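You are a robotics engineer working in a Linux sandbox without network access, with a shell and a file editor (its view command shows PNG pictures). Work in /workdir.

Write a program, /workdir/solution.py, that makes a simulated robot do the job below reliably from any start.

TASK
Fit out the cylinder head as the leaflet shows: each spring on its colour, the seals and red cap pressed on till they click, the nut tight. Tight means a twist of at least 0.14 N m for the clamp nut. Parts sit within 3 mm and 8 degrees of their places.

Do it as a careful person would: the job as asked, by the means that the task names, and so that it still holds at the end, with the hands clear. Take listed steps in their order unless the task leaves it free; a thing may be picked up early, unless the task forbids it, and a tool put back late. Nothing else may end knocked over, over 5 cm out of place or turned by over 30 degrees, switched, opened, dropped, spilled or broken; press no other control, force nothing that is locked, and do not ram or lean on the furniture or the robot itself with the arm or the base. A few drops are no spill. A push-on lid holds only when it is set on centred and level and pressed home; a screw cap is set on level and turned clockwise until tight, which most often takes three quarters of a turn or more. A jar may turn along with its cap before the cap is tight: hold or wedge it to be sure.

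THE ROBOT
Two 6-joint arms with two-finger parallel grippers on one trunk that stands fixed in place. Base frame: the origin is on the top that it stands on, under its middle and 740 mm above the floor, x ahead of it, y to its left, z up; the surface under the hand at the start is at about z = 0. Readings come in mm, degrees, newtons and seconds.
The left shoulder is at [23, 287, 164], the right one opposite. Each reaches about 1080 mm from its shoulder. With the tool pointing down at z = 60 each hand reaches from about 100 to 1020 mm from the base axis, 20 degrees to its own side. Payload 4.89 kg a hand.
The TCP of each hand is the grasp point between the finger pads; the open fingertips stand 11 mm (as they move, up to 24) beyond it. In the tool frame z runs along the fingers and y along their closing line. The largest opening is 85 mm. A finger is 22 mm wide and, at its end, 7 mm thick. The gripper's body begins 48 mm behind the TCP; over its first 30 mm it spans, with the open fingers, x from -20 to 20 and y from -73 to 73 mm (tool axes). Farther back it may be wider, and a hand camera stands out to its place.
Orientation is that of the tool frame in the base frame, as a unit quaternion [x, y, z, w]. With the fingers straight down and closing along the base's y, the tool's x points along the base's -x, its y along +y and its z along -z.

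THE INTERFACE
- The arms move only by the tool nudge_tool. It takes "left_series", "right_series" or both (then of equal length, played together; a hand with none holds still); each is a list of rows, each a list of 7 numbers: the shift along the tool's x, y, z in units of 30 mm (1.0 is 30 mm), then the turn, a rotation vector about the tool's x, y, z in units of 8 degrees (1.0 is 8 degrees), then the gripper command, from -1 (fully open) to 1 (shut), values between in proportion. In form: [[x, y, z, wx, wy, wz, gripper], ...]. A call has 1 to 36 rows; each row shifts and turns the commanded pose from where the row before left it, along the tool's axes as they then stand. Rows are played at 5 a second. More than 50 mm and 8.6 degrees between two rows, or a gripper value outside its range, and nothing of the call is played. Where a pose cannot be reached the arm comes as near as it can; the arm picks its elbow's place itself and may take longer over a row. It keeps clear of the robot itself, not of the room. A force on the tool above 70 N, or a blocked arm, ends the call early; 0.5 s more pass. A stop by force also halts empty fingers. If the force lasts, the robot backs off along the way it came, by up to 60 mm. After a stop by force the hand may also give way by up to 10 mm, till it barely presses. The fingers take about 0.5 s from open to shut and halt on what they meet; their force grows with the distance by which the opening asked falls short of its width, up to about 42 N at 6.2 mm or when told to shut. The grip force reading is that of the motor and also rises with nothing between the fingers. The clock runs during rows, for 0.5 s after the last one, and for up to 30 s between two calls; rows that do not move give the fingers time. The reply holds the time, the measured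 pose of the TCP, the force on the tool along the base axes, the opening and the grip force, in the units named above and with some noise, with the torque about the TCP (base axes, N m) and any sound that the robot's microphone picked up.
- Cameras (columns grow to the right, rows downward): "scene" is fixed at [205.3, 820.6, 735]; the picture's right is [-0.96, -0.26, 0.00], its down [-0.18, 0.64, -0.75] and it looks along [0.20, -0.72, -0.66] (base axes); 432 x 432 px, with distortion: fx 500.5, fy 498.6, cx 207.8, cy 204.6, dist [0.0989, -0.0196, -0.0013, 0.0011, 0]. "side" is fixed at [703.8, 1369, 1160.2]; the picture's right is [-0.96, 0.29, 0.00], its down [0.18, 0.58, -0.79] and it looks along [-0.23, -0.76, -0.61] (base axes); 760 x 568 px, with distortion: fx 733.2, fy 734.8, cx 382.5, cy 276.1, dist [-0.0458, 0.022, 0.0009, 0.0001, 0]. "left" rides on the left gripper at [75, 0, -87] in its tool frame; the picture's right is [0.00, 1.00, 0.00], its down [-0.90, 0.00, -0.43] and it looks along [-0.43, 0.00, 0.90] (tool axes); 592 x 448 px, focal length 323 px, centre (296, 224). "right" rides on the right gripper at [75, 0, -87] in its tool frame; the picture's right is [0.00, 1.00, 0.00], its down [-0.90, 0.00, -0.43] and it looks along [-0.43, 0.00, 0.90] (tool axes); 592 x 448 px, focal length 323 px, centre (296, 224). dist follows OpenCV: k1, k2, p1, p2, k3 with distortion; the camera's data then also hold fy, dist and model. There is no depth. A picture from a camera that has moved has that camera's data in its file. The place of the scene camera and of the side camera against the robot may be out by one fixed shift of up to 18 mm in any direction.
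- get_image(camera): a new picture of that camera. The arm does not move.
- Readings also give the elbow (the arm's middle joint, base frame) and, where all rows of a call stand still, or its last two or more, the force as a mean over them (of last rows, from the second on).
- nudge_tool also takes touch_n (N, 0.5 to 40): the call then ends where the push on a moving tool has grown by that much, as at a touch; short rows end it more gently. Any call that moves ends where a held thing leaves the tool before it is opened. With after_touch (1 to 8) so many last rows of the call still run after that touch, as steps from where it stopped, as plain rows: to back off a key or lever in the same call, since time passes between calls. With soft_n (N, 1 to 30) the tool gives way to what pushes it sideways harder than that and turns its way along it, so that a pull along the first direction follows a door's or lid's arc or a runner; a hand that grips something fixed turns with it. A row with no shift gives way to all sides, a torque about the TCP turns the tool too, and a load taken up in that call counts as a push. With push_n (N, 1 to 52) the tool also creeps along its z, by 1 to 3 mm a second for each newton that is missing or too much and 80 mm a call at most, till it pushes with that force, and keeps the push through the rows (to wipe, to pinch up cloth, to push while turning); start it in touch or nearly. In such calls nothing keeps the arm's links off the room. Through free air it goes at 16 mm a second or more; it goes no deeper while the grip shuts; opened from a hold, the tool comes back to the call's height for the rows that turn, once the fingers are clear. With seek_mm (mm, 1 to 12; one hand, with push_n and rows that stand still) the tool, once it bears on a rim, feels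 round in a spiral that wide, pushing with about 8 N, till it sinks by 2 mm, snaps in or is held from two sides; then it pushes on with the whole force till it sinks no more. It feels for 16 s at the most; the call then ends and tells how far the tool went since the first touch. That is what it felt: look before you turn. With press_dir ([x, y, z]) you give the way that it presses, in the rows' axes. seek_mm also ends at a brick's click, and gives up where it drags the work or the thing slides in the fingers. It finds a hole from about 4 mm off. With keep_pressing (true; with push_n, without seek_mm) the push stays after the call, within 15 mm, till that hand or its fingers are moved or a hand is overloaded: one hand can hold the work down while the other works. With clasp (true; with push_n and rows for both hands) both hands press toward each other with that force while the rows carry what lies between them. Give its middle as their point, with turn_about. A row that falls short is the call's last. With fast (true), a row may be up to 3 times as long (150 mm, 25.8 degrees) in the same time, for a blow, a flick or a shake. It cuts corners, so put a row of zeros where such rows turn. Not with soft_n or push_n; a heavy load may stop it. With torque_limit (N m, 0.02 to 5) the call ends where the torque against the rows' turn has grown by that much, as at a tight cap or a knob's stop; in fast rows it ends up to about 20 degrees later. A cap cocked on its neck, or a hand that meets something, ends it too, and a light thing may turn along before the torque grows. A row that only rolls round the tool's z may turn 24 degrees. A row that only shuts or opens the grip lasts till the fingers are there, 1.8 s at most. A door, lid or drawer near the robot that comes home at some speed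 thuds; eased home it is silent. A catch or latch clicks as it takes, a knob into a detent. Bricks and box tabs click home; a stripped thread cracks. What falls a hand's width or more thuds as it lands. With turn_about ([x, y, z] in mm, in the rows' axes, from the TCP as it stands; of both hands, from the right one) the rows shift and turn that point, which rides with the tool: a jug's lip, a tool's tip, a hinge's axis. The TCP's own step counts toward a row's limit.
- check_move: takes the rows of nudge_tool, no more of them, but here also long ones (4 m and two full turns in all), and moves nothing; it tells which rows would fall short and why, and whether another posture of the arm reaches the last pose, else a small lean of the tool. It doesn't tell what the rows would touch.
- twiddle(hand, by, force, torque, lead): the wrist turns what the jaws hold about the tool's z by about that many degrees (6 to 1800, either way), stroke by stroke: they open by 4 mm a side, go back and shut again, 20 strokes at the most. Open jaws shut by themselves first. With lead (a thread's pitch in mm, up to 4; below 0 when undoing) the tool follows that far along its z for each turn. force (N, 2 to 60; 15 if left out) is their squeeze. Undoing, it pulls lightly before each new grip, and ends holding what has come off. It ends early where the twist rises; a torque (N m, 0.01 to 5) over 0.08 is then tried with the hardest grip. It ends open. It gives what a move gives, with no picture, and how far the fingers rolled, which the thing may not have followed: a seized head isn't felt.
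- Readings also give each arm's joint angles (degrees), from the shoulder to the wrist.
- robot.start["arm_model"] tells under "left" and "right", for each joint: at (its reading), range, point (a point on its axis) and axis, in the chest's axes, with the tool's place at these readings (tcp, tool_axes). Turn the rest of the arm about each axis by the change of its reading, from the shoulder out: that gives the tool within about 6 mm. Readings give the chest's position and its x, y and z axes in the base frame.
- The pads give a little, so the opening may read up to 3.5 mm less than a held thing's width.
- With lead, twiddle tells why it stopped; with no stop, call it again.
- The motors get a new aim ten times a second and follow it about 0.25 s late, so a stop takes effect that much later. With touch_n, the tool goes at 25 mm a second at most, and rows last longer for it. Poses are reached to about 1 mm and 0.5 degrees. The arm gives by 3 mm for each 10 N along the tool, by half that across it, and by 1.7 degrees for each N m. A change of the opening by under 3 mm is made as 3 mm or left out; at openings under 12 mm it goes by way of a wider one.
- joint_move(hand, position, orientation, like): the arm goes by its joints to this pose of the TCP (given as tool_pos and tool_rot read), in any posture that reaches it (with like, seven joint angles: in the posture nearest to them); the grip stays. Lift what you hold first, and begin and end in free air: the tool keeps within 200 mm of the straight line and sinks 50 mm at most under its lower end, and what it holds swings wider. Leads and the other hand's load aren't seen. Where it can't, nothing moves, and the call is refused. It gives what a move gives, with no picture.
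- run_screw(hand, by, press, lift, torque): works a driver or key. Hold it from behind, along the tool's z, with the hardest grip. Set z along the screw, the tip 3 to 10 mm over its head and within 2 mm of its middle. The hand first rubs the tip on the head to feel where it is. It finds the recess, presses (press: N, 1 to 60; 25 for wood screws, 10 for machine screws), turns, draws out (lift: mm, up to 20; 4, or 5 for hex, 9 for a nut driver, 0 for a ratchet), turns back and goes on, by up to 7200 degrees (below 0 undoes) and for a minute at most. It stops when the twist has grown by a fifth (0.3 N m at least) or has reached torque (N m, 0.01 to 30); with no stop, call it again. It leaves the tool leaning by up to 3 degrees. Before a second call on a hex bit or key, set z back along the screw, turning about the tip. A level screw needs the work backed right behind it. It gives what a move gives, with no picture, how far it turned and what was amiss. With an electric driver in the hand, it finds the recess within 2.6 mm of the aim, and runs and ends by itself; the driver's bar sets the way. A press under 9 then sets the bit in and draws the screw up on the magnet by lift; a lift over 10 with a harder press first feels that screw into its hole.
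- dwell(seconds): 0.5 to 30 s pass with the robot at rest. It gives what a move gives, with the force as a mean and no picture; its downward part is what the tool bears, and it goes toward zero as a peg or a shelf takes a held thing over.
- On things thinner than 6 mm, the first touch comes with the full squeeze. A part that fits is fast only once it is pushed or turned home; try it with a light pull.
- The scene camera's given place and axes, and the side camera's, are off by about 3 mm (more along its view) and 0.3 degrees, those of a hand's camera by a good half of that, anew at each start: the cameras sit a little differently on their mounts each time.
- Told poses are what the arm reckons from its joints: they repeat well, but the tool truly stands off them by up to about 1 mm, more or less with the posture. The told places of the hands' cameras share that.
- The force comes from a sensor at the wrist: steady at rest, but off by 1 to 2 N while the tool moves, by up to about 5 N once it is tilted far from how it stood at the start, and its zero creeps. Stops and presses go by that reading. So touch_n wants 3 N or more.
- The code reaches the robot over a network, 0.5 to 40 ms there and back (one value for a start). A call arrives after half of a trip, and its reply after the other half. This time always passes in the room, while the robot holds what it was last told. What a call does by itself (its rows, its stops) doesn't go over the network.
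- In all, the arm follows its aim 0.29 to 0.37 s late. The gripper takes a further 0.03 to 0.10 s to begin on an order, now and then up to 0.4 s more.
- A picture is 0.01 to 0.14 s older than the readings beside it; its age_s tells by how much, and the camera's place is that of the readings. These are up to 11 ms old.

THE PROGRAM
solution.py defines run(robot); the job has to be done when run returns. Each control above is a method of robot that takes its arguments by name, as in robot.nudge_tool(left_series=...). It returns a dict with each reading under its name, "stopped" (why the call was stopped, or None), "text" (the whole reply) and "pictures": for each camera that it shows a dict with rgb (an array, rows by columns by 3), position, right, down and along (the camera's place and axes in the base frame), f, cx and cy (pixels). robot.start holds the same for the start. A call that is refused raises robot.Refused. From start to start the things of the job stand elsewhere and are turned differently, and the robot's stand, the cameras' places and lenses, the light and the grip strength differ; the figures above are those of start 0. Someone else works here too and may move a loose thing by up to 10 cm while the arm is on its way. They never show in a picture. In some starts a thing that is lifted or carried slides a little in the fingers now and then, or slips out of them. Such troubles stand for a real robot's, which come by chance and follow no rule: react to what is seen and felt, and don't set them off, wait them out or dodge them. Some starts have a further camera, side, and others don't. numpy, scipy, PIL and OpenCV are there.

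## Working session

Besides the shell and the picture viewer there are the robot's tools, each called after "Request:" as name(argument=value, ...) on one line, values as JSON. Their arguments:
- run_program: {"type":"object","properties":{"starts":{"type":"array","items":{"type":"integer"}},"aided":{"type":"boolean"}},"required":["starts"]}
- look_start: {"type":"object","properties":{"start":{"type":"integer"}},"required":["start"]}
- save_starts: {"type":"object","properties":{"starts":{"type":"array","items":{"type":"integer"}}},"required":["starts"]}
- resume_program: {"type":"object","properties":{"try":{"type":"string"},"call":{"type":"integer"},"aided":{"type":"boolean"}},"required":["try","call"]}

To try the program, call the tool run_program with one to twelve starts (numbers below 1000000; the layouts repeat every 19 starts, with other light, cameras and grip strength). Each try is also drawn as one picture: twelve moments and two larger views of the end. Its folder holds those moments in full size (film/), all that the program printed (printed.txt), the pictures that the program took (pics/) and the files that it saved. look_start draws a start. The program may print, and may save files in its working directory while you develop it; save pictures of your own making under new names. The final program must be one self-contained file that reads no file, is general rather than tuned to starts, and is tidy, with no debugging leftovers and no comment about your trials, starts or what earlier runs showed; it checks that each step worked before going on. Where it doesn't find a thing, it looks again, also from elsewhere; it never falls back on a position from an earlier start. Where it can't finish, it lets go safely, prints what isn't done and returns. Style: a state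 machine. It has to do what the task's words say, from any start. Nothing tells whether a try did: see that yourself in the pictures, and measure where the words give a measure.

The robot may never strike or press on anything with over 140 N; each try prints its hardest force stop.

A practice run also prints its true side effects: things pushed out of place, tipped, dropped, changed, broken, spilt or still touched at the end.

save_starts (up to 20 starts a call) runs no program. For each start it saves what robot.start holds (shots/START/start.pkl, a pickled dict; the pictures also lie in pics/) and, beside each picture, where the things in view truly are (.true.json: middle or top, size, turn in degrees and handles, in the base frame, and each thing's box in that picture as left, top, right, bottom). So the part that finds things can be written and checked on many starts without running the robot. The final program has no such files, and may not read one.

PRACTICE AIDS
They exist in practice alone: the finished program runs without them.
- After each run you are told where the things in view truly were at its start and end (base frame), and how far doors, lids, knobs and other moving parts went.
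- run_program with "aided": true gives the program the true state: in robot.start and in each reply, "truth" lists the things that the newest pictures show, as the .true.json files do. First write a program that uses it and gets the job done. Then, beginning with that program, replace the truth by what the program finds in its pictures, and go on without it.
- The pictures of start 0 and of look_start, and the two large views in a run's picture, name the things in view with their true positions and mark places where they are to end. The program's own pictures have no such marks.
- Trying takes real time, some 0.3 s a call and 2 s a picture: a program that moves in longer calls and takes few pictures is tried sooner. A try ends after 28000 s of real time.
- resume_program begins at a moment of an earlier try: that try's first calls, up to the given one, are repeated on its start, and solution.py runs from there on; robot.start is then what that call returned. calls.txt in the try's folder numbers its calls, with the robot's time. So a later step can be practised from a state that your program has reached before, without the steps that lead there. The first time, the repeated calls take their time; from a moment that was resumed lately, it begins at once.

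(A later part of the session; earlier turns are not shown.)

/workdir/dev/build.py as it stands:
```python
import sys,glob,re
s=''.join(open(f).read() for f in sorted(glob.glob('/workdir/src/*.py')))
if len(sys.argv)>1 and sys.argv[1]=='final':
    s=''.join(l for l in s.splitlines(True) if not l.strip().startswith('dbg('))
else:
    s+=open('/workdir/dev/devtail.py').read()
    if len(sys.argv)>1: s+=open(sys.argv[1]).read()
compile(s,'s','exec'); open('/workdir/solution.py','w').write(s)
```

```bash
cd /workdir; cat src/e*.py src/f*.py
```

```text
# ---------------------------------------------------------------- the map of the bench

CELL = 5.0
CELLS = np.stack(np.meshgrid(np.arange(-150, 950, CELL), np.arange(-850, 850, CELL)), -1)
TALL_Z = 275.0
STRAY_RANGE = 160.0
# The robot's own mast as upright cylinders: its foot, its bracket, and its pole, which leans back.
MAST = ([(-10, 0, 55, 45)] + [(x, 0, 32, 103) for x in range(-45, 36, 20)]
        + [(-0.18 * z, 0, 25, z + 50) for z in range(100, 800, 100)])


def part_columns(parts):
    """Upright cylinders (x, y, radius, top) that enclose these parts."""
    return [(x, y, max(drum.radius, z / 12), z + part.lying * drum.radius)
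            for part in parts for drum in part.kind.drums
            for own_z in np.linspace(drum.low, drum.high, 2 + part.lying * int(drum.high - drum.low) // 8)
            for x, y, z in part.points([(drum.x, 0, own_z)]) if part.lying or own_z == drum.high]


def column_gaps(points, columns):
    columns = np.reshape(columns, (-1, 4))
    aside = np.linalg.norm(points[:, None, :2] - columns[:, :2], axis=-1) - columns[:, 2]
    return np.maximum(aside, points[:, 2:] - columns[:, 3]).min(1, initial=1000.0)


def mast_gaps(points):
    return column_gaps(points, MAST)


class Bench:
    """The loose parts, the head and what is fitted to it, the injector's holder, and where the mat is bare."""

    def __init__(self, bases):
        self.bases, self.parts, self.head, self.holder = bases, [], None, None
        self.posts = list(HEAD_POSTS)
        self.bare = np.zeros(CELLS.shape[:2], bool)
        self.robot_zone = (CELLS[..., 0] < 110) | np.any(
            [np.linalg.norm(CELLS - base, axis=-1) < 210 for base in bases], 0)
        self.tall_gap = np.zeros(CELLS.shape[:2], np.float32)

    def of_kind(self, kind):
        return [part for part in self.parts if part.kind is kind]

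    def expect_injector(self):
        if self.holder:
            self.put(Part(INJECTOR, self.holder.place, level=HOLDER_FLOOR_Z))

    def note_fitted(self, step):
        self.posts += part_columns([Part(step.kind, np.r_[step.spot, 0], level=step.home_z)])

    def head_gaps(self, points):
        """How far points are from the head's sides, its rim and what stands on it."""
        local = on_level(turned(points[:, :2] - self.head[:2], -self.head[2]), points[:, 2])
        inside = DECK_HALF_SIZE - np.abs(local[:, :2]).max(1)
        walls = np.c_[np.abs(local[:, :2]) - HEAD_HALF_SIZE, np.minimum(inside, local[:, 2] - DECK_Z + 10),
                      local[:, 2] - DECK_RIM_Z].max(1)
        return np.minimum(walls, column_gaps(local, self.posts))

    def fixture_gaps(self, points):
        """How far points are from the head and from the holder."""
        injector = [part for part in self.parts if part.level == HOLDER_FLOOR_Z]
        columns = part_columns([self.holder] + injector if self.holder else [])
        return np.minimum(self.head_gaps(points), column_gaps(points, columns))

    def obstacles(self, but=None):
        """Gives a function that tells how far points are from everything on the bench, but for one part."""
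        things = self.parts + [self.holder] * bool(self.holder)
        columns = np.reshape(part_columns(
            thing for thing in things
            if not (but and thing.kind is but.kind and distance(thing.place, but.place) < 15)), (-1, 4))

        def gaps(points):
            aside = sample(self.tall_gap, (points[:, :2] - CELLS[0, 0]) / CELL)
            tall = np.maximum(aside + np.minimum(0.35 * points[:, 2], 40), points[:, 2] - TALL_Z)
            return np.min([column_gaps(points, columns), self.head_gaps(points), mast_gaps(points), tall], 0)

        return gaps

    def in_sight(self, view, xy):
        spot = on_level(xy, 8.0)
        ray = spot + np.linspace(0, 1, 100)[:, None] * (view.eye - spot)
        return (min(self.fixture_gaps(ray).min(), mast_gaps(ray).min()) > 1
                and 80 < min(distance(xy, base) for base in self.bases) < 850)

    def note_mat(self, views):
        """Whatever is large, is not the head and hides the mat from every view counts as tall."""
        for view in views:
            pixels = view.pixel(on_level(CELLS, 0.0))
            self.bare |= view.holds(pixels) & (sample(view.masks["mat"], pixels) > 0)
        known = self.fixture_gaps(on_level(CELLS, 0.0).reshape(-1, 3)) < 0
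        near_known = cv2.dilate(known.reshape(self.bare.shape).astype(np.uint8), disc(3)) > 0
        covered = ~(self.bare | near_known | self.robot_zone)
        tall = cv2.morphologyEx(covered.astype(np.uint8), cv2.MORPH_OPEN, np.ones((11, 11), np.uint8))
        self.tall_gap = CELL * cv2.distanceTransform(1 - tall, cv2.DIST_L2, 5)

    def note_parts(self, view, missing=None):
        """Brings the list of loose parts up to date, and gives those that this view shows."""
        self.parts = [part for part in self.parts if not self.has_left(view, part)]
        shown = []
        for part in spot_parts(view, missing):
            if part.kind is HOLDER:
                if not self.holder or distance(self.holder.place, part.place) > 15:
                    self.holder = part
                continue
            if not self.in_sight(view, part.place[:2]):
                continue
            slant = distance(view.eye, part.place) / view.eye[2]
            part = part._replace(quality=part.quality - 0.2 * slant - view.eye[2] / 2000)
            rivals = [other for other in self.parts if distance(other.place, part.place) < 15]
            if all(part.quality > other.quality for other in rivals):
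                self.put(part)
            shown.append(part)
        return shown

    def known_columns(self):
        """All that is known to stand on the bench or on the head, as x, y, radius, top and bottom."""
        posts = [(*placed(post[:2], self.head), *post[2:], DECK_Z) for post in self.posts]
        return posts + [(*column, 0) for column in MAST + part_columns(self.parts + [self.holder] * bool(self.holder))]

    def over_head(self, xy):
        return (np.abs(turned(xy - self.head[:2], -self.head[2])) < HEAD_HALF_SIZE).all(-1)

    def unexplained(self, view):
        """The mask of a picture without the fingers, the head's sides and the things that are known."""
        def cover(points, value):
            cv2.fillConvexPoly(mask, cv2.convexHull(np.round(view.pixel(points)).astype(np.int32)), value)

        mask, circle = np.ones(view.rgb.shape[:2], np.uint8), unit(np.arange(0, 360, 20))
        corners = placed(HEAD_HALF_SIZE * list(itertools.product((-1, 1), repeat=2)), self.head)
        cover(np.vstack([on_level(corners, z) for z in (0.0, DECK_Z)]), 0)
        cover(on_level(corners, DECK_Z), 1)
        for x, y, radius, *levels in self.known_columns():
            cover(np.vstack([on_level((x, y) + (radius + 1) * circle, z) for z in levels]), 0)
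        for finger in view.fingers:
            cover(finger, 0)
        return mask

    def find_stray(self, views, kind, centre):
        """The pose, however odd, in which a part best fills the space that has its colour in all the views."""
        span = np.arange(-STRAY_RANGE, STRAY_RANGE, VOXEL)
        voxels = np.stack(np.meshgrid(centre[0] + span, centre[1] + span, span + STRAY_RANGE + VOXEL / 2,
                                      indexing="ij"), -1)[:, :, :int(180 / VOXEL)]
        xy, z = voxels[..., :2], voxels[..., 2]
        votes, voters = 0.0, 0.5
        for view in views:
            pixels = view.pixel(voxels)
            hidden = (z < DECK_Z) & self.over_head(view.ground(pixels, DECK_Z))
            seen = view.holds(pixels) * sample(self.unexplained(view), pixels) * ~hidden
            votes, voters = votes + seen * sample(view.likeness(kind), pixels), voters + seen
        floor = DECK_Z * self.over_head(xy[:, :, :1])
        for x, y, radius, top, _ in self.known_columns():
            floor = np.maximum(floor, top * (np.linalg.norm(xy[:, :, :1] - (x, y), axis=-1) < radius))
        return fill_space(kind, voxels, np.where(z < floor, 0, votes / voters) ** 2)

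    def has_left(self, view, part):
        ring = part.place[:2] + 0.7 * part.kind.width / 2 * unit(np.arange(0, 360, 30))
        pixels = view.pixel(on_level(ring, 8.0))
        return (not part.level and view.holds(pixels, 10).all() and sample(view.masks["mat"], pixels).all()
                and self.in_sight(view, part.place[:2]))

    def put(self, part):
        self.forget(part)
        self.parts.append(part)

    def forget(self, part):
        self.parts = [other for other in self.parts if distance(other.place, part.place) >= 15]

# ---------------------------------------------------------------- planning

SAFE_Z = 340.0
LOOK_BACK = 150.0
WRIST_ROOM = 236.0
DETOUR_RADIUS = 280.0
PINCH_DEPTH, TIP_FLOOR = 5.0, 1.3
ANY_TURN, LENGTHWISE = range(0, 360, 15), (0, 180)
# The spot near the injector's centre of gravity, and its width there.
INJECTOR_WAIST = (0, 0, 76), 18

# swing: the change of pitch before the part is set down again; None if it can go straight to the head.
Grasp = namedtuple("Grasp", "at width opening swing")


class Held(namedtuple("Held", "kind foot axes")):
    """A part in the fingers: its foot and its axes, both in the tool's axes."""

    @cached_property
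    def points(self):
        return self.foot + drum_circles(self.kind)[:, ::3].reshape(-1, 3) @ self.axes.T

    @property
    def yaw(self):
        """The part's yaw, counted from that of an upright hand."""
        return bearing(DOWN @ self.axes[:, 0])

    def pose_for(self, xy, z, yaw, pitch=0.0, over_foot=0.0):
        """The hand's pose that brings the part's foot, or a point on its axis, to this place."""
        at = pose(xy, z, yaw, pitch)
        return at - np.r_[axes(at) @ (self.foot + over_foot * self.axes[:, 2]), 0, 0]

    def set_down(self, at):
        """The part as it will rest on the mat when it is let go at this pose."""
        kind, own = self.kind, axes(at) @ self.axes
        middle = at[:2] + (axes(at) @ self.foot + own[:, 2] * kind.height / 2)[:2]
        lying = [tilt for tilt in kind.rests if tilt not in (UPRIGHT, INVERTED)]
        if lying and abs(own[2, 2]) < 0.5 and kind is not RETAINER:
            return Part(kind, np.r_[middle, bearing(own[:, 2])], lying[0])
        inverted = own[2, 2] < 0 and INVERTED in kind.rests
        return Part(kind, np.r_[middle, bearing(own[:, 1]) - 90], INVERTED if inverted else UPRIGHT)


def pinch_pose(point, level, width, yaw, pitch):
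    """The pose that has this point between the pads, as far from their edges as the bench allows."""
    cos, sin = np.abs(unit(pitch))
    room = point[2] - level - (0 if pitch else TIP_FLOOR)
    depth = min(PINCH_DEPTH, room / (cos + sin))
    aside = max(0.0, FINGER_HALF_WIDTH - (room - depth * cos) / sin) if pitch else 0.0
    at = pose(point, point[2], yaw, pitch)
    return at + np.r_[axes(at) @ (-np.sign(pitch) * aside, 0, depth - tip_length(width)), 0, 0]


def pinches(part, turns, pitch, swing, spot=None, width=None, by_ends=False):
    """Grasps with their costs, at these turns of the hand from the part's yaw, at a spot in its own axes."""
    kind, width = part.kind, width or part.kind.width
    point, length = part.points(spot or (0, 0, kind.pinch_z)), part.axes[:, 0 if kind is CLAMP else 2]
    point[2] = max(point[2], part.level + PINCH_DEPTH)
    for turn, aside in itertools.product(turns, (0, -6, 6) if swing == 0 else (0,)):
        yaw = part.place[2] + turn
        along = np.degrees(np.arcsin(min(1, abs(length[:2] @ unit(yaw + 90)))))
        askew = 90 - along if by_ends else along
        if askew < 32:
            at = pinch_pose(point + np.r_[aside * unit(yaw), 0], part.level, width, yaw, pitch)
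            for play, crowding in ((14, 0), (7, 3)):
                yield Grasp(at, width, width + play + 0.6 * askew, swing), crowding + 0.3 * askew + 0.7 * abs(aside)


def useful_grasps(part):
    """The grasps from which a part can be fitted or, if it has fallen over, be turned towards upright."""
    kind = part.kind
    ahead, back = {RETAINER.name: (33, -67), INJECTOR.name: (28, -59)}.get(kind.name, (25, -55))
    if part.tilt == UPRIGHT:
        square = {CLAMP.name: LENGTHWISE, NUT.name: range(0, 360, 60)}.get(kind.name, ANY_TURN)
        yield from pinches(part, square, 0, None)
        return
    spot, width = INJECTOR_WAIST if kind is INJECTOR else (None, None)
    for end, pitch, swing in ((0, back, ahead - back), (180, ahead, back - ahead)):
        turns = ANY_TURN if part.tilt == INVERTED else LENGTHWISE if kind in SPRINGS else [end]
        yield from pinches(part, turns, pitch, swing, spot, width)


def moving_grasps(part):
    """The grasps by which a part can at least be brought to a better place."""
    kind, middle = part.kind, (0, 0, part.kind.height / 2)
    if kind is CLAMP:
        holds = [(None, None)] + [((eye.x, 0, kind.pinch_z), 2 * eye.radius) for eye in kind.drums[:2]]
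    elif kind is INJECTOR:
        holds = [INJECTOR_WAIST, ((0, 0, 50), 18), (None, None)]
    elif part.lying:
        holds = [(middle, None), (middle, kind.height, True)]
        holds += [((0, 0, share * kind.height), None) for share in (0.25, 0.75) if kind in SPRINGS]
    else:
        holds = [(None, None)]
    for pitch, (rank, hold) in itertools.product((0, 15, -15, 25, -25, -35, -45, -55), enumerate(holds)):
        for grasp, cost in pinches(part, ANY_TURN, pitch, 0, *hold):
            yield grasp, cost + 4 * min(rank, 1) + 0.15 * abs(pitch)


def path_gap(gaps, hand, path, opening, held=None):
    """The least room that the gripper, what it holds and the wrist have along a path."""
    gripper = gripper_points(opening)
    skin = np.vstack([gripper, held.points]) if held else gripper
    points = np.array([at[:3] + skin @ axes(at).T for at in path])
    over_bench = points[:, :len(gripper)][:, gripper[:, 2] < -40, 2].min()
    joints = np.vstack([hand.wrist_joints(at) for at in path])
    wrist_gap = min(gaps(joints).min(), joints[:, 2].min()) - WRIST_RADIUS
    return min(gaps(points.reshape(-1, 3)).min(), over_bench, wrist_gap)


def crampedness(gaps, hand, at, opening, held=None):
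    """A cost for how twisted and hemmed in the hand is at a pose and on its way in; infinite if it won't fit."""
    twist = abs(wrap(at[3] - hand.heading(at)))
    way_in = [backed(at, length) for length in (0, 15, 35, 70, 110, LOOK_BACK)]
    if twist > 160 or min(np.hypot(*hand.wrist(stop)) for stop in way_in[::5]) < WRIST_ROOM:
        return np.inf
    gap = path_gap(gaps, hand, way_in, opening, held)
    return 0.02 * twist - min(gap, 15) - 3 * min(gap, 4) if gap > 0 else np.inf


def way(hand, start, goal, level, radius, *steps):
    """The way between two poses that is at least this high and at most this far from the arm's base."""
    first, last = (at_height(at, max(at[2], level)) for at in (start, goal))
    stops = [start, first, hand.drawn_in(first, radius), hand.drawn_in(last, radius), last, goal]
    legs = [leg for leg in zip(stops, stops[1:]) if not np.allclose(*leg)]
    return [at for leg in legs for at in hand.route(*leg, *steps)] or [goal]


def can_work_at(hand, at):
    start, ready = at_height(hand.at, SAFE_Z), backed(at, LOOK_BACK)
    way_there = way(hand, start, ready, SAFE_Z, np.inf, 150, 30)
    if path_gap(mast_gaps, hand, way_there, OPEN) < 30:
        way_there = way(hand, start, ready, SAFE_Z, DETOUR_RADIUS, 150, 30)
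    return hand.reaches(way_there + [backed(at, 40), at, raised(at, 12)])


def best_reachable(hand, options):
    """Of (cost, poses, choice), the cheapest choice whose poses the arm can all reach."""
    ranked = sorted((option for option in options if option[0] < np.inf), key=lambda option: option[0])
    return next((choice for _, poses, choice in ranked[:80] if all(can_work_at(hand, at) for at in poses)), None)


def plan_grasp(bench, hand, part, blocked):
    """The best grasp of a part that is not like one of the blocked poses."""
    def is_new(at):
        return all(distance(at, old) > 8 or abs(wrap(at[3] - old[3])) > 50 or abs(at[4] - old[4]) > 15
                   for old in blocked)

    gaps = bench.obstacles(but=part)
    for grasps in [moving_grasps] if part.stray else [useful_grasps, moving_grasps]:
        best = best_reachable(hand, [(cost + crampedness(gaps, hand, grasp.at, grasp.opening), [grasp.at], grasp)
                                     for grasp, cost in grasps(part) if is_new(grasp.at)])
        if best:
            return best
    return None


def plan_set_down(bench, hand, held, pitch):
    """A pose at this pitch in which the held part just touches an open piece of the mat, handy for the next grasp."""
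    gaps = bench.obstacles()
    spots = CELLS[::6, ::6][bench.bare[::6, ::6]]
    reach = np.linalg.norm(spots - hand.base, axis=1)
    spots = spots[(reach > 300) & (reach < 600) & (spots[:, 0] > 150) & (hand.sign * spots[:, 1] > 15)]
    costs = (0.02 * np.linalg.norm(spots - hand.position[:2], axis=1)
             - 0.2 * np.minimum(gaps(on_level(spots, 0.0)), 95))
    opening = hand.read("opening")
    lowest = (np.vstack([gripper_points(opening), held.points]) @ axes(pose((0, 0), 0, 0, pitch))[2]).min()
    options = []
    for index, turn in itertools.product(np.argsort(costs)[:30], range(-180, 180, 30)):
        at = held.pose_for(spots[index], 0, hand.at[3] + turn, pitch, held.kind.height / 2)
        at = at_height(at, -lowest)
        cost = costs[index] + 0.02 * abs(turn) + crampedness(gaps, hand, at, opening + 14, held)
        if cost < np.inf:
            handy = (grasp.at for grasp, _ in useful_grasps(held.set_down(at))
                     if crampedness(gaps, hand, grasp.at, grasp.opening) < -15)
            options += [(cost + 60, [at], at)] + [(cost, [at, then], at) for then in itertools.islice(handy, 1)]
    return best_reachable(hand, options)


def plan_into_holder(bench, hand, held, pitch):
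    """A pose at this pitch in which the held injector stands in its holder."""
    gaps = bench.obstacles(but=bench.holder)
    poses = [held.pose_for(bench.holder.place, HOLDER_FLOOR_Z, yaw, pitch) for yaw in ANY_TURN]
    return best_reachable(hand, [(crampedness(gaps, hand, at, held.kind.width + 20), [at], at) for at in poses])


def plan_route(bench, hand, goal, held):
    """The lowest way to a pose that keeps well clear of all things."""
    start, gaps, opening = hand.at, bench.obstacles(), max(hand.width, hand.read("opening"))
    wanted = min(15, path_gap(gaps, hand, [start, goal], opening, held) - 1)
    for radius, level in itertools.product((np.inf, DETOUR_RADIUS), (0, 150, 215, 275, SAFE_Z)):
        path = way(hand, start, goal, level, radius, 25 if held else 42)
        in_the_way = mast_gaps if level == SAFE_Z else gaps
        if path_gap(in_the_way, hand, path, opening, held) > wanted and hand.reaches(path):
            return path
    raise NoWay(f"the {hand.side} arm finds no way to its goal")
```

```bash
cd /workdir; cat src/c*.py; cat dev/mk.sh dev/inject.py dev/brief.py dev/odd.py
```

```text
# ---------------------------------------------------------------- seeing

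# Colours as log(red / green) and log(blue / green), counted from those of the bench mat.
COLOURS = {"mat": (0, 0), "grey": (0.21, 0.09), "yellow": (0.4, -0.7), "blue": (-0.12, 0.5),
           "pale blue": (0, 0.28), "green": (-0.22, -0.2), "red": (1.0, 0.08)}
VOXEL = 3.0


def log_colours(rgb, blur=0.8):
    logs = np.log(cv2.GaussianBlur(rgb.astype(np.float32), (0, 0), blur) + 8)
    return np.dstack([logs[..., 0] - logs[..., 1], logs[..., 2] - logs[..., 1], logs.mean(2)])


def commonest_colour(pictures):
    """The colour of the mat, which fills most of the pictures of the bench."""
    colours = np.vstack([log_colours(rgb)[:260:4, ::4].reshape(-1, 3) for rgb in pictures])
    counts, reds, blues = np.histogram2d(colours[:, 0], colours[:, 1], 80, [[-0.8, 0.8]] * 2)
    red, blue = np.unravel_index(cv2.GaussianBlur(counts, (0, 0), 1.5).argmax(), counts.shape)
    near = np.hypot(colours[:, 0] - reds[red], colours[:, 1] - blues[blue]) < 0.08
    return np.median(colours[near], 0)


def sample(image, pixels):
    flat = np.asarray(pixels, np.float32).reshape(-1, pixels.shape[-2], 2)
    values = cv2.remap(image, flat, None, cv2.INTER_LINEAR, borderMode=cv2.BORDER_REPLICATE)
    return values.reshape(pixels.shape[:-1] + image.shape[2:])


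def disc(radius):
    return cv2.getStructuringElement(cv2.MORPH_ELLIPSE, (2 * radius + 1,) * 2)


class Camera:
    """What is learnt about a hand's camera: where it sits, and how the mat looks to it."""

    def __init__(self, picture, tcp):
        self.mount = np.r_[(picture["position"] - tcp) @ View.told_axes(picture), 0, 0, 0]
        self.mat = None


class View:
    """One picture of a hand's camera; fingers holds points on the two fingers."""

    def __init__(self, picture, tcp, camera, fingers):
        self.rgb = picture["rgb"].astype(np.float32)
        self.size = np.array(self.rgb.shape[1::-1])
        self.focal, self.middle = picture["f"], np.array([picture["cx"], picture["cy"]]) - 0.5
        self.told, self.tcp, self.camera, self.fingers = self.told_axes(picture), tcp, camera, fingers

    @staticmethod
    def told_axes(picture):
        columns = np.array([picture["right"], picture["down"], picture["along"]]).T
        return Rotation.from_matrix(columns).as_matrix()

    @property
    def eye(self):
        return self.tcp + self.told @ self.camera.mount[:3]

    @property
    def axes(self):
        return self.told @ Rotation.from_rotvec(self.camera.mount[3:], degrees=True).as_matrix()

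    def pixel(self, points):
        local = (points - self.eye) @ self.axes
        return local[..., :2] / np.maximum(local[..., 2:], 1) * self.focal + self.middle

    def ground(self, pixels, z):
        """Where the rays through these pixels meet the level z."""
        flat = (np.asarray(pixels) - self.middle) / self.focal
        rays = np.concatenate([flat, np.ones_like(flat[..., :1])], -1) @ self.axes.T
        eye = self.eye
        return eye[:2] + rays[..., :2] * ((eye[2] - z) / np.maximum(-rays[..., 2], 0.05))[..., None]

    def holds(self, pixels, margin=2):
        return ((pixels >= margin) & (pixels <= self.size - 1 - margin)).all(-1)

    @cached_property
    def colours(self):
        return log_colours(self.rgb) - self.camera.mat.astype(np.float32)

    @cached_property
    def greyness(self):
        grey = np.array(COLOURS["grey"], np.float32)
        return self.colours[..., :2] @ grey / (grey @ grey)

    @cached_property
    def masks(self):
        centres = np.array(list(COLOURS.values()), np.float32)
        nearest = ((self.colours[..., None, :2] - centres) ** 2).sum(-1).argmin(-1)
        masks = {name: nearest == index for index, name in enumerate(COLOURS)}
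        plain = (masks["mat"] | masks["grey"])
        masks["mat"] = plain & (self.greyness < 0.7) & (self.colours[..., 2] > -0.9)
        masks["grey"] = plain & ~masks["mat"]
        masks = {name: mask.astype(np.uint8) for name, mask in masks.items()}
        for finger in self.fingers:
            cv2.fillConvexPoly(masks["mat"], cv2.convexHull(self.pixel(finger).astype(np.int32)), 0)
        return masks

    def likeness(self, kind):
        """The mask of all that has the colour of this kind of part."""
        mask = self.masks[kind.colour]
        if kind.colour == "grey" and kind is not NUT:
            light = self.colours[..., 2]
            return mask & (light < np.median(light[self.masks["mat"] > 0]) + 0.1)
        return mask


def trace_rims(view, rims, place, span):
    """For spokes across each rim, the pixel where the colour leaves that of the face."""
    spokes = unit(np.arange(0, 360, 10))
    steps = np.linspace(-span - 0.5, span + 0.5, 41)
    owners, pixels = [], []
    for index, rim in enumerate(rims):
        def ring(radii):
            xy = placed(rim[:2], place) + spokes[:, None] * np.reshape(radii, (-1, 1))
            return view.pixel(on_level(xy, rim.z))

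        lines = ring(rim.radius + rim.side * steps)
        face = np.median(sample(view.rgb, ring(rim.radius - rim.side * 1.6))[:, 0], 0)
        contrast = np.linalg.norm(sample(view.rgb, lines) - face, axis=-1)
        blur = 0.45 / np.linalg.norm(lines[:, 1] - lines[:, 0], axis=-1).mean()
        slope = gaussian_filter1d(contrast, blur, order=1, mode="nearest")
        slope = np.maximum(slope, 0) / np.sqrt(contrast + 30)
        best = slope.argmax(1)
        for spoke in np.flatnonzero((best > 1) & (best < len(steps) - 2)):
            at = best[spoke]
            before, after = contrast[spoke, :at].min(), contrast[spoke, at:].max()
            if after - before > 10 and before < 0.6 * after and view.holds(lines[spoke]).all():
                owners.append(index)
                pixels.append(lines[spoke, at])
    return np.array(owners, int), np.reshape(pixels, (-1, 2))


def fit_rims(views, rims, guesses, spans, calibrate=False):
    """Refines a thing's place on its rims, from one guess for each view.

    Gives the place and the share of the rims seen there. With calibrate, the camera's mount is
    fitted too.
    """
    table, camera = np.array(rims, float), views[0].camera
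    place, first_mount = guesses[0], camera.mount
    state = np.r_[place, 0.0, first_mount if calibrate else []]
    for span in spans:
        traces = [trace_rims(view, rims, guess, span) for view, guess in zip(views, guesses)]
        if sum(len(owners) for owners, _ in traces) < 10:
            return state[:3], 0.0

        def misses(trial):
            if calibrate:
                camera.mount = trial[4:]
            centres, radii = placed(table[:, :2], trial), table[:, 3] + trial[3] * table[:, 4]
            return np.concatenate([
                np.linalg.norm(view.ground(pixels, table[owners, 2]) - centres[owners], axis=1)
                - radii[owners] for view, (owners, pixels) in zip(views, traces)])

        def with_priors(trial):
            drift = (trial[4:] - first_mount) * np.repeat([0.3, 5.0], 3) if calibrate else []
            bounded = span / 4 * np.arctan(misses(trial) * 4 / span)
            return np.r_[bounded, 0.01 * (trial[2] - place[2]), 0.5 * trial[3], drift]

        state = least_squares(with_priors, state).x
        seen = np.sum(np.abs(misses(state)) < 0.5)
        guesses = [state[:3]] * len(views)
    return state[:3], seen / (36 * len(rims) * len(views))


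def find_head(view):
    """The head's rough place in a picture, by its coloured rings and its bolt holes."""
    step = 2.0
    xs, ys = (np.arange(-330, 331, step) + middle for middle in view.ground(view.middle, DECK_Z))
    grid = np.stack(np.meshgrid(xs, ys), -1)

    def plan(image, z):
        pixels = view.pixel(on_level(grid, z))
        return sample(image.astype(np.float32), pixels) * view.holds(pixels)

    def mean_between(image, inner, outer):
        radii = np.hypot(*np.mgrid[-14:15, -14:15]) * step
        kernel = ((radii >= inner) & (radii <= outer)).astype(np.float32)
        return cv2.filter2D(image, -1, kernel / kernel.sum())

    metal = view.masks["grey"] & (view.colours[..., 2] > -0.25)
    deck, rim = plan(metal, DECK_Z), plan(metal, BOLT_HOLES[0].z)
    around = mean_between(deck, 23, 27)
    blue = mean_between(plan(view.masks["blue"] | view.masks["pale blue"], DECK_Z), 17, 20.5)
    yellow = mean_between(plan(view.masks["yellow"], DECK_Z), 17, 20.5)
    hole = mean_between(rim, 8, 11) * mean_between(1 - rim, 0, 4.5)
    marks = ([(blue * around, xy) for xy in BLUE_VALVES] + [(hole, at[:2]) for at in BOLT_HOLES]
             + [(yellow * around, xy) for xy in YELLOW_VALVES])
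    best = (0.0, np.r_[grid[0, 0], 0])
    for yaw in np.arange(-180, 180, 2.5):
        score = sum(np.roll(image, -np.round(turned(xy, yaw)[::-1] / step).astype(int), (0, 1))
                    for image, xy in marks) / len(marks)
        if score.max() > best[0]:
            best = (score.max(), np.r_[grid.reshape(-1, 2)[score.argmax()], yaw])
    return best


def outline(view, part, corner, shape):
    """The mask that a part covers in a window of the picture."""
    mask = np.zeros(shape, np.uint8)
    for pixels in view.pixel(part.points(drum_circles(part.kind))):
        hull = cv2.convexHull(np.round((pixels - corner) * 16).astype(np.int32))
        cv2.fillConvexPoly(mask, hull, 1, shift=4)
    return mask


def match_blob(view, kind, tilt, blob, corner):
    """Places a part so that it covers the blob; its quality tells how well it does."""
    def spread_of(mask):
        return view.ground(np.argwhere(mask)[:, ::-1] + corner, middle_z)

    middle_z = Part(kind, np.zeros(3), tilt).middle[2]
    spread = spread_of(blob)
    part = Part(kind, np.r_[spread.mean(0), bearing(np.linalg.eigh(np.cov(spread.T))[1][:, 1])], tilt)
    mask = outline(view, part, corner, blob.shape)
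    if mask.any():
        part = part._replace(place=part.place + np.r_[spread.mean(0) - spread_of(mask).mean(0), 0])
        mask = outline(view, part, corner, blob.shape)
    return part._replace(quality=(mask & blob).sum() / (mask | blob).sum())


def blobs(view):
    """Each patch of one colour on the mat: colour, mask, its window, brightness, share of mat around it."""
    masks = view.masks
    grey = masks["grey"] & ~cv2.dilate(masks["red"] | masks["yellow"], disc(3))
    solid_grey = grey & ((view.greyness > 0.85) | (view.colours[..., 2] < -0.9))
    layers = [("green", cv2.morphologyEx(masks["green"], cv2.MORPH_CLOSE, disc(2))),
              ("yellow", masks["yellow"]), ("red", masks["red"]),
              ("blue", masks["blue"] | masks["pale blue"]),
              ("grey", cv2.morphologyEx(grey, cv2.MORPH_OPEN, disc(1))),
              ("grey", cv2.morphologyEx(solid_grey, cv2.MORPH_CLOSE, disc(1)))]
    for colour, layer in layers:
        contours, nesting = cv2.findContours(layer, cv2.RETR_CCOMP, cv2.CHAIN_APPROX_NONE)
        for contour, links in zip(contours, nesting[0] if contours else []):
            points = contour[:, 0]
            if links[3] >= 0 or not 40 < cv2.contourArea(contour) < 15000:
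                continue
            if not view.holds(points).all():
                continue
            corner = np.maximum(points.min(0) - 15, 0)
            window = tuple(slice(low, high + 16) for low, high in zip(corner, points.max(0)))[::-1]
            blob = np.zeros_like(layer[window])
            cv2.fillPoly(blob, [(points if colour == "grey" else cv2.convexHull(points)) - corner], 1)
            fringe = cv2.dilate(blob, disc(6)) > cv2.dilate(blob, disc(3))
            clear = masks["mat"][window][fringe].mean()
            if clear < 0.2:
                continue
            _, blueness, light = view.colours[window][blob > 0].T
            pale = colour == "blue" and np.percentile(blueness, 65) < 0.42
            yield "pale blue" if pale else colour, blob, corner, np.percentile(light, [4, 65]).tolist(), clear


def render(part, eye, targets):
    """The colours, in multiples of the mat's, of the rays from the eye to the targets; NaN off the part."""
    rays = (targets - eye) @ part.axes
    rays /= np.linalg.norm(rays, axis=-1, keepdims=True)
    nearest, colours = np.full(rays.shape[:-1], np.inf), np.full(rays.shape, np.nan)
    across = (rays[..., :2] ** 2).sum(-1) + 1e-9
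    for drum in part.kind.drums:
        start = (eye - part.foot) @ part.axes - (drum.x, 0, 0)
        middle = -rays[..., :2] @ start[:2] / across
        squared = middle ** 2 - (start[:2] @ start[:2] - drum.radius ** 2) / across
        half = np.sqrt(np.maximum(squared, 0))
        ends = [(z - start[2]) / (rays[..., 2] + 1e-9) for z in (drum.low, drum.high)]
        entry = np.maximum(middle - half, np.minimum(*ends))
        hit = entry < np.minimum(np.minimum(middle + half, np.maximum(*ends)), nearest)
        ray, on_side = rays[hit], (entry == middle - half)[hit]
        spoke = (start + entry[hit, None] * ray)[:, :2]
        outward = spoke / drum.radius
        if drum.flats:
            outward = unit(60 * np.round(np.degrees(np.arctan2(spoke[:, 1], spoke[:, 0])) / 60))
        normal = np.where(on_side[:, None], on_level(outward, 0.0), -np.sign(ray) * UP)
        if drum.paint is STEEL:
            mirrored = ray - 2 * (ray * normal).sum(1, keepdims=True) * normal
            shine = np.clip(2 * mirrored @ part.axes[2] - 0.4, 0, 1)[:, None]
            colour = shine * drum.paint + (1 - shine) * 0.65
        else:
            colour = np.outer(0.5 + 0.5 * np.maximum(normal @ part.axes[2], -0.2), drum.paint)
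        colour[np.hypot(*spoke.T) < drum.bore] *= 0.25
        nearest[hit], colours[hit] = entry[hit], colour
    return colours


def match_part(view, part, span):
    """Moves a part by up to span to where it looks most like the picture; its quality tells how much."""
    cell = (np.abs(drum_circles(part.kind) - UP * part.kind.height / 2).max() * 1.2 + 7) / 36
    margin = int(span / cell) + 1
    offsets = cell * np.arange(-36 - margin, 37 + margin)
    grid = part.middle + on_level(np.stack(np.meshgrid(offsets, offsets), -1), 0.0)
    drawn = render(part, view.eye, grid[margin:-margin, margin:-margin])
    shadow = cv2.GaussianBlur(np.isfinite(drawn).astype(np.float32), (0, 0), 3 / cell)
    drawn = np.where(np.isfinite(drawn), drawn, 1 - 0.5 * shadow)
    drawn = log_colours(100 * drawn, 1.2 * np.linalg.norm(view.eye - part.middle) / view.focal / cell)
    seen, near = sample(view.colours, view.pixel(grid)), (shadow[..., 0] > 0.04).astype(np.uint8)
    weights = np.float32([1.5, 1.5, 1])
    details = [image[..., 2] - cv2.GaussianBlur(image[..., 2], (0, 0), 2.5) for image in (seen, drawn)]
    scores = cv2.matchTemplate(seen * weights, drawn * weights, cv2.TM_CCOEFF_NORMED, mask=near)
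    if part.kind not in SPRINGS:
        scores = (scores + cv2.matchTemplate(*details, cv2.TM_CCOEFF_NORMED, mask=near)) / 2
    scores = cv2.resize(np.nan_to_num(scores, posinf=0), None, fx=5, fy=5, interpolation=cv2.INTER_CUBIC)
    _, quality, _, peak = cv2.minMaxLoc(scores)
    shift = cell * ((np.array(peak) - 2) / 5 - margin)
    return part._replace(place=part.place + np.r_[shift, 0], quality=quality)


def recognise(view, guess, span):
    """Finds how a part rests near the guess: the tilt and place in which it looks most like the picture."""
    def best_turn(part, turns, span):
        return max((match_part(view, part._replace(place=part.place + (0, 0, turn)), span) for turn in turns),
                   key=lambda fit: fit.quality + 0.007 * guess.lying * unit(fit.place[2] - guess.place[2])[0])

    def fit(part):
        if part.lying or part.kind is CLAMP:
            part = best_turn(part, range(0, 360, 15), span)
            for step in (6, 3, 1.5):
                part = best_turn(part, (-step, 0, step), 2)
            return part
        return match_part(view, match_part(view, part, span), 2)

    return max((fit(guess._replace(tilt=tilt)) for tilt in guess.kind.rests), key=lambda part: part.quality)


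def fill_space(kind, voxels, space):
    """Places and turns a part so that its body takes in most of what a grid of voxels holds."""
    reach = int(np.linalg.norm(drum_circles(kind) - UP * kind.height / 2, axis=-1).max() / VOXEL) + 1
    offsets = VOXEL * np.moveaxis(np.mgrid[(slice(-reach, reach + 1),) * 3], 0, -1)
    fits = []
    for tilt in range(0, 180, 15):
        count = 12 if kind is CLAMP else max(1, round(18 * np.sin(np.radians(tilt))))
        for yaw in np.linspace(0, 360, count, endpoint=False):
            part = Part(kind, np.array([0, 0, yaw]), tilt)
            x, y, z = np.moveaxis(offsets @ part.axes + UP * kind.height / 2, -1, 0)
            body = np.any([(np.hypot(x - drum.x, y) < drum.radius) & (z >= drum.low) & (z < drum.high)
                           for drum in kind.drums], 0)
            filled = correlate(np.float32(space), np.float32(body / body.sum()), "same", "fft")
            middle = voxels.reshape(-1, 3)[filled.argmax()]
            fits.append(Part(kind, np.r_[middle[:2], yaw], tilt, max(middle[2] - part.middle[2], 0.1), filled.max()))
    return max(fits, key=lambda part: part.quality)


def spot_parts(view, missing=None):
    """The parts on the mat in a picture, roughly placed. Each doubtful patch is tried for a missing kind."""
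    parts = []
    for colour, blob, corner, (dark, light), clear in blobs(view):
        kinds = [kind for kind in KINDS if kind.colour == colour]
        if colour == "grey":
            kinds = [CLAMP] + [RETAINER, INJECTOR] * (light < 0.1) + [NUT] * (light > -0.15 and light - dark > 0.35)
        best = max((match_blob(view, kind, tilt, blob, corner) for kind in kinds for tilt in kind.rests[:2]),
                   key=lambda part: part.quality - 0.1 * part.lying)
        if clear > 0.55 and best.quality > (0.45 if best.kind is NUT else 0.6):
            parts.append(best)
        elif missing and missing.colour == colour:
            rough = match_blob(view, missing, missing.rests[0], blob, corner)
            if rough.quality > 0.15:
                found = recognise(view, rough, 10 + missing.height / 5)
                parts += [found._replace(quality=found.quality - 0.2)] * (found.quality > 0.55)
    parts.sort(key=lambda part: -part.quality)
    return [part for index, part in enumerate(parts)
            if all(distance(part.place, other.place) > 12 for other in parts[:index])]


def measure_part(view, guess):
    """An upright part placed exactly by the rims of its top, or None if they are not seen near the guess."""
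    kind = guess.kind
    rims = [rim._replace(z=rim.z + guess.level) for rim in kind.top_rims]
    flips = (0, 180) if kind is CLAMP else (0,)
    for shift in [(0, 0), (3, 0), (-3, 0), (0, 3), (0, -3)]:
        starts = [guess.place + (*shift, flip) for flip in flips]
        place, share = max((fit_rims([view], rims, [start], (2.5, 1.5, 1)) for start in starts),
                           key=lambda fit: fit[1])
        if share > (0.7 if kind is CLAMP else 0.55):
            if kind is not CLAMP:
                place[2] = flats_angle(view, place, rims[0].z) if kind is NUT else guess.place[2]
            return Part(kind, place, level=guess.level)
    return None


def flats_angle(view, place, z):
    """The direction of a corner of the nut, which is also that of a pair of flats."""
    angles = np.arange(0, 360, 5)
    face, edge = (sample(view.rgb, view.pixel(on_level(place[:2] + radius * unit(angles), z)))
                  for radius in (7, 9.2))
    contrast = np.linalg.norm(edge - np.median(face, 0), axis=1)
    return bearing(-contrast @ unit(6 * angles)) / 6
#!/bin/bash
cd /workdir; (echo; echo "CFG = $1"; cat dev/inject.py) > /tmp/extra.py; python dev/build.py /tmp/extra.py

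import random
INJ = dict(job=None, rows=None, head=False, rng=None, count={})
_init, _hold, _follow = Job.__init__, Job.hold, Hand.follow
def init(self, robot):
    _init(self, robot)
    self.steps = [s for s in self.steps if s.kind.name in CFG["p"]]
    INJ["job"], INJ["rng"] = self, random.Random(CFG.get("seed", 0) + int(robot.start["pictures"]["left"]["rgb"].sum()))
def hold(self, part):
    _hold(self, part)
    rng, n = INJ["rng"], len(self.steps)
    INJ["rows"] = None
    p = CFG["p"][part.kind.name] * (1 if self.grasp.swing is None else CFG.get("again", 0))
    if INJ["count"].get(n, 0) < CFG.get("most", 1) and rng.random() < p:
        INJ["head"] = rng.random() < CFG.get("head", 0)
        INJ["rows"] = 99 if INJ["head"] else rng.randint(3, 18)
        INJ["count"][n] = INJ["count"].get(n, 0) + 1
def follow(self, path):
    job = INJ["job"]
    if job.held and INJ["rows"] is not None:
        if CFG.get("far") and job.held.kind is INJECTOR and len(path) > 6:
            INJ["rows"] = None
            at = plan_set_down(job.bench, self, job.held, 0)
            job.travel(raised(at, 50))
            INJ["rows"], path = 0, [raised(at, 50) + (12 * i, 5 * i, 0, 0, 0) for i in (1, 2)]
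        k = INJ["rows"]
        over = [i for i, at in enumerate(path) if distance(at, job.bench.head) < (85 if INJ["head"] else CFG.get("keep", 125))]
        if over and len(path) > 6:
            k = min(k, over[0])
        if k < min(len(path), 30):
            rows = self.rows(path[:k + 2])
            for r in rows[max(k - 1, 0):]:
                r[6] = 1 - 2 * (float(self.read("opening")) + 14) / OPEN
            self.send(rows)
            dbg("ODD injected drop", job.held.kind.name, self.position.round(), "from head", np.round(self.position[:2] - job.bench.head[:2]))
            INJ["rows"] = None
            self.grip(0)
            raise Setback("injected")
        INJ["rows"] -= len(path)
    _follow(self, path)
Job.__init__, Job.hold, Hand.follow = init, hold, follow
_print2 = print
def print(*a, **k):
    if "file" in k: _print(*a, **k)
    else: dbg("PRINT", *a)
import sys,glob,re
# compact story of each try: drops, recognised tilts, setbacks, and what was left
for d in sorted(glob.glob(f'/workdir/runs/{sys.argv[1]}_start*'),key=lambda d:int(d.split('start')[1])):
    out=[];left=[];st='';last=''
    for l in open(d+'/dbg.txt'):
        w=l.split(); n=w[0]; t=None
        if ' state ' in l:
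            st=w[2]
            if st in('put_down','stand_injector','take_off','search'): t=st[:5]
        elif 'injected drop' in l: t=f'\n  {n} DROP '+' '.join(w[4:]).replace('[ ','[').replace('.','')
        elif 'left the tool' in l and 'PRINT' not in l: t=f'\n  {n} SLIP {st}'
        elif 'recognised' in l and (w[2]!='0' or float(w[-1])<0.6): t=f'r{w[2]}/{w[-1]}'
        elif ' stray ' in l: t=n+':'+' '.join(w[1:]).replace('[ ','[')
        elif 'Not done' in l: left.append(w[-1])
        elif 'Setback' in l and 'injected' not in l and 'left the tool' not in l: t=f'<{n} {st}: '+' '.join(w[3:])[:60]+'>'
        elif 'ODD' in l: t='{'+l.strip()[:80]+'}'
        if t and t!=last: out.append(t); last=t
    s=' '.join(out); lines=[x[:int(sys.argv[2]) if len(sys.argv)>2 else 230] for x in s.split('\n')]
    print(d.split('/')[-1],'LEFT '+str(len(left))+' '+left[0] if left else 'DONE','\n'.join(lines))
import sys,glob,re
run=sys.argv[1]
for d in sorted(glob.glob(f'/workdir/runs/{run}_start*'),key=lambda d:int(d.split('start')[1])):
    out=[]; st=''
    for l in open(d+'/dbg.txt'):
        l=l.rstrip(); n=l.split()[0] if l else ''
        if ' state ' in l: st=' '.join(l.split()[2:]); continue
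        odd=any(k in l for k in('PRINT','SKIP','thud','crack','limit','blocked','ODD'))
        if 'left the tool' in l: odd=True; l=re.sub(r'nudge_tool stopped|; the commanded.*one','',l)
        m=re.search(r'in hand \[\s*(\S+)\s+(\S+?)\s*\] (\S+) (\S+) (\S+)',l)
        if m and (abs(float(m[1]))>1.5 or abs(float(m[2]))>1.2 or float(m[4])<0.3 or abs(float(m[3]))>1.5): odd=True
        m=re.search(r' top (True|False) \[\s*(\S+)\s+(\S+)\s+(\S+?)\s*\]',l)
        if m and (m[1]=='False' or abs(float(m[4])-0.3)>1.6): odd=True
        if 'top pressed False' in l: odd=True
        if 'PRINT Setback' in l and 'left the tool' in l: odd=False
        if odd: out.append(f'  {l[:130]} <{st}>')
    print(d.split('/')[-1]); print('\n'.join(out[:int(sys.argv[2]) if len(sys.argv)>2 else 14]))
```

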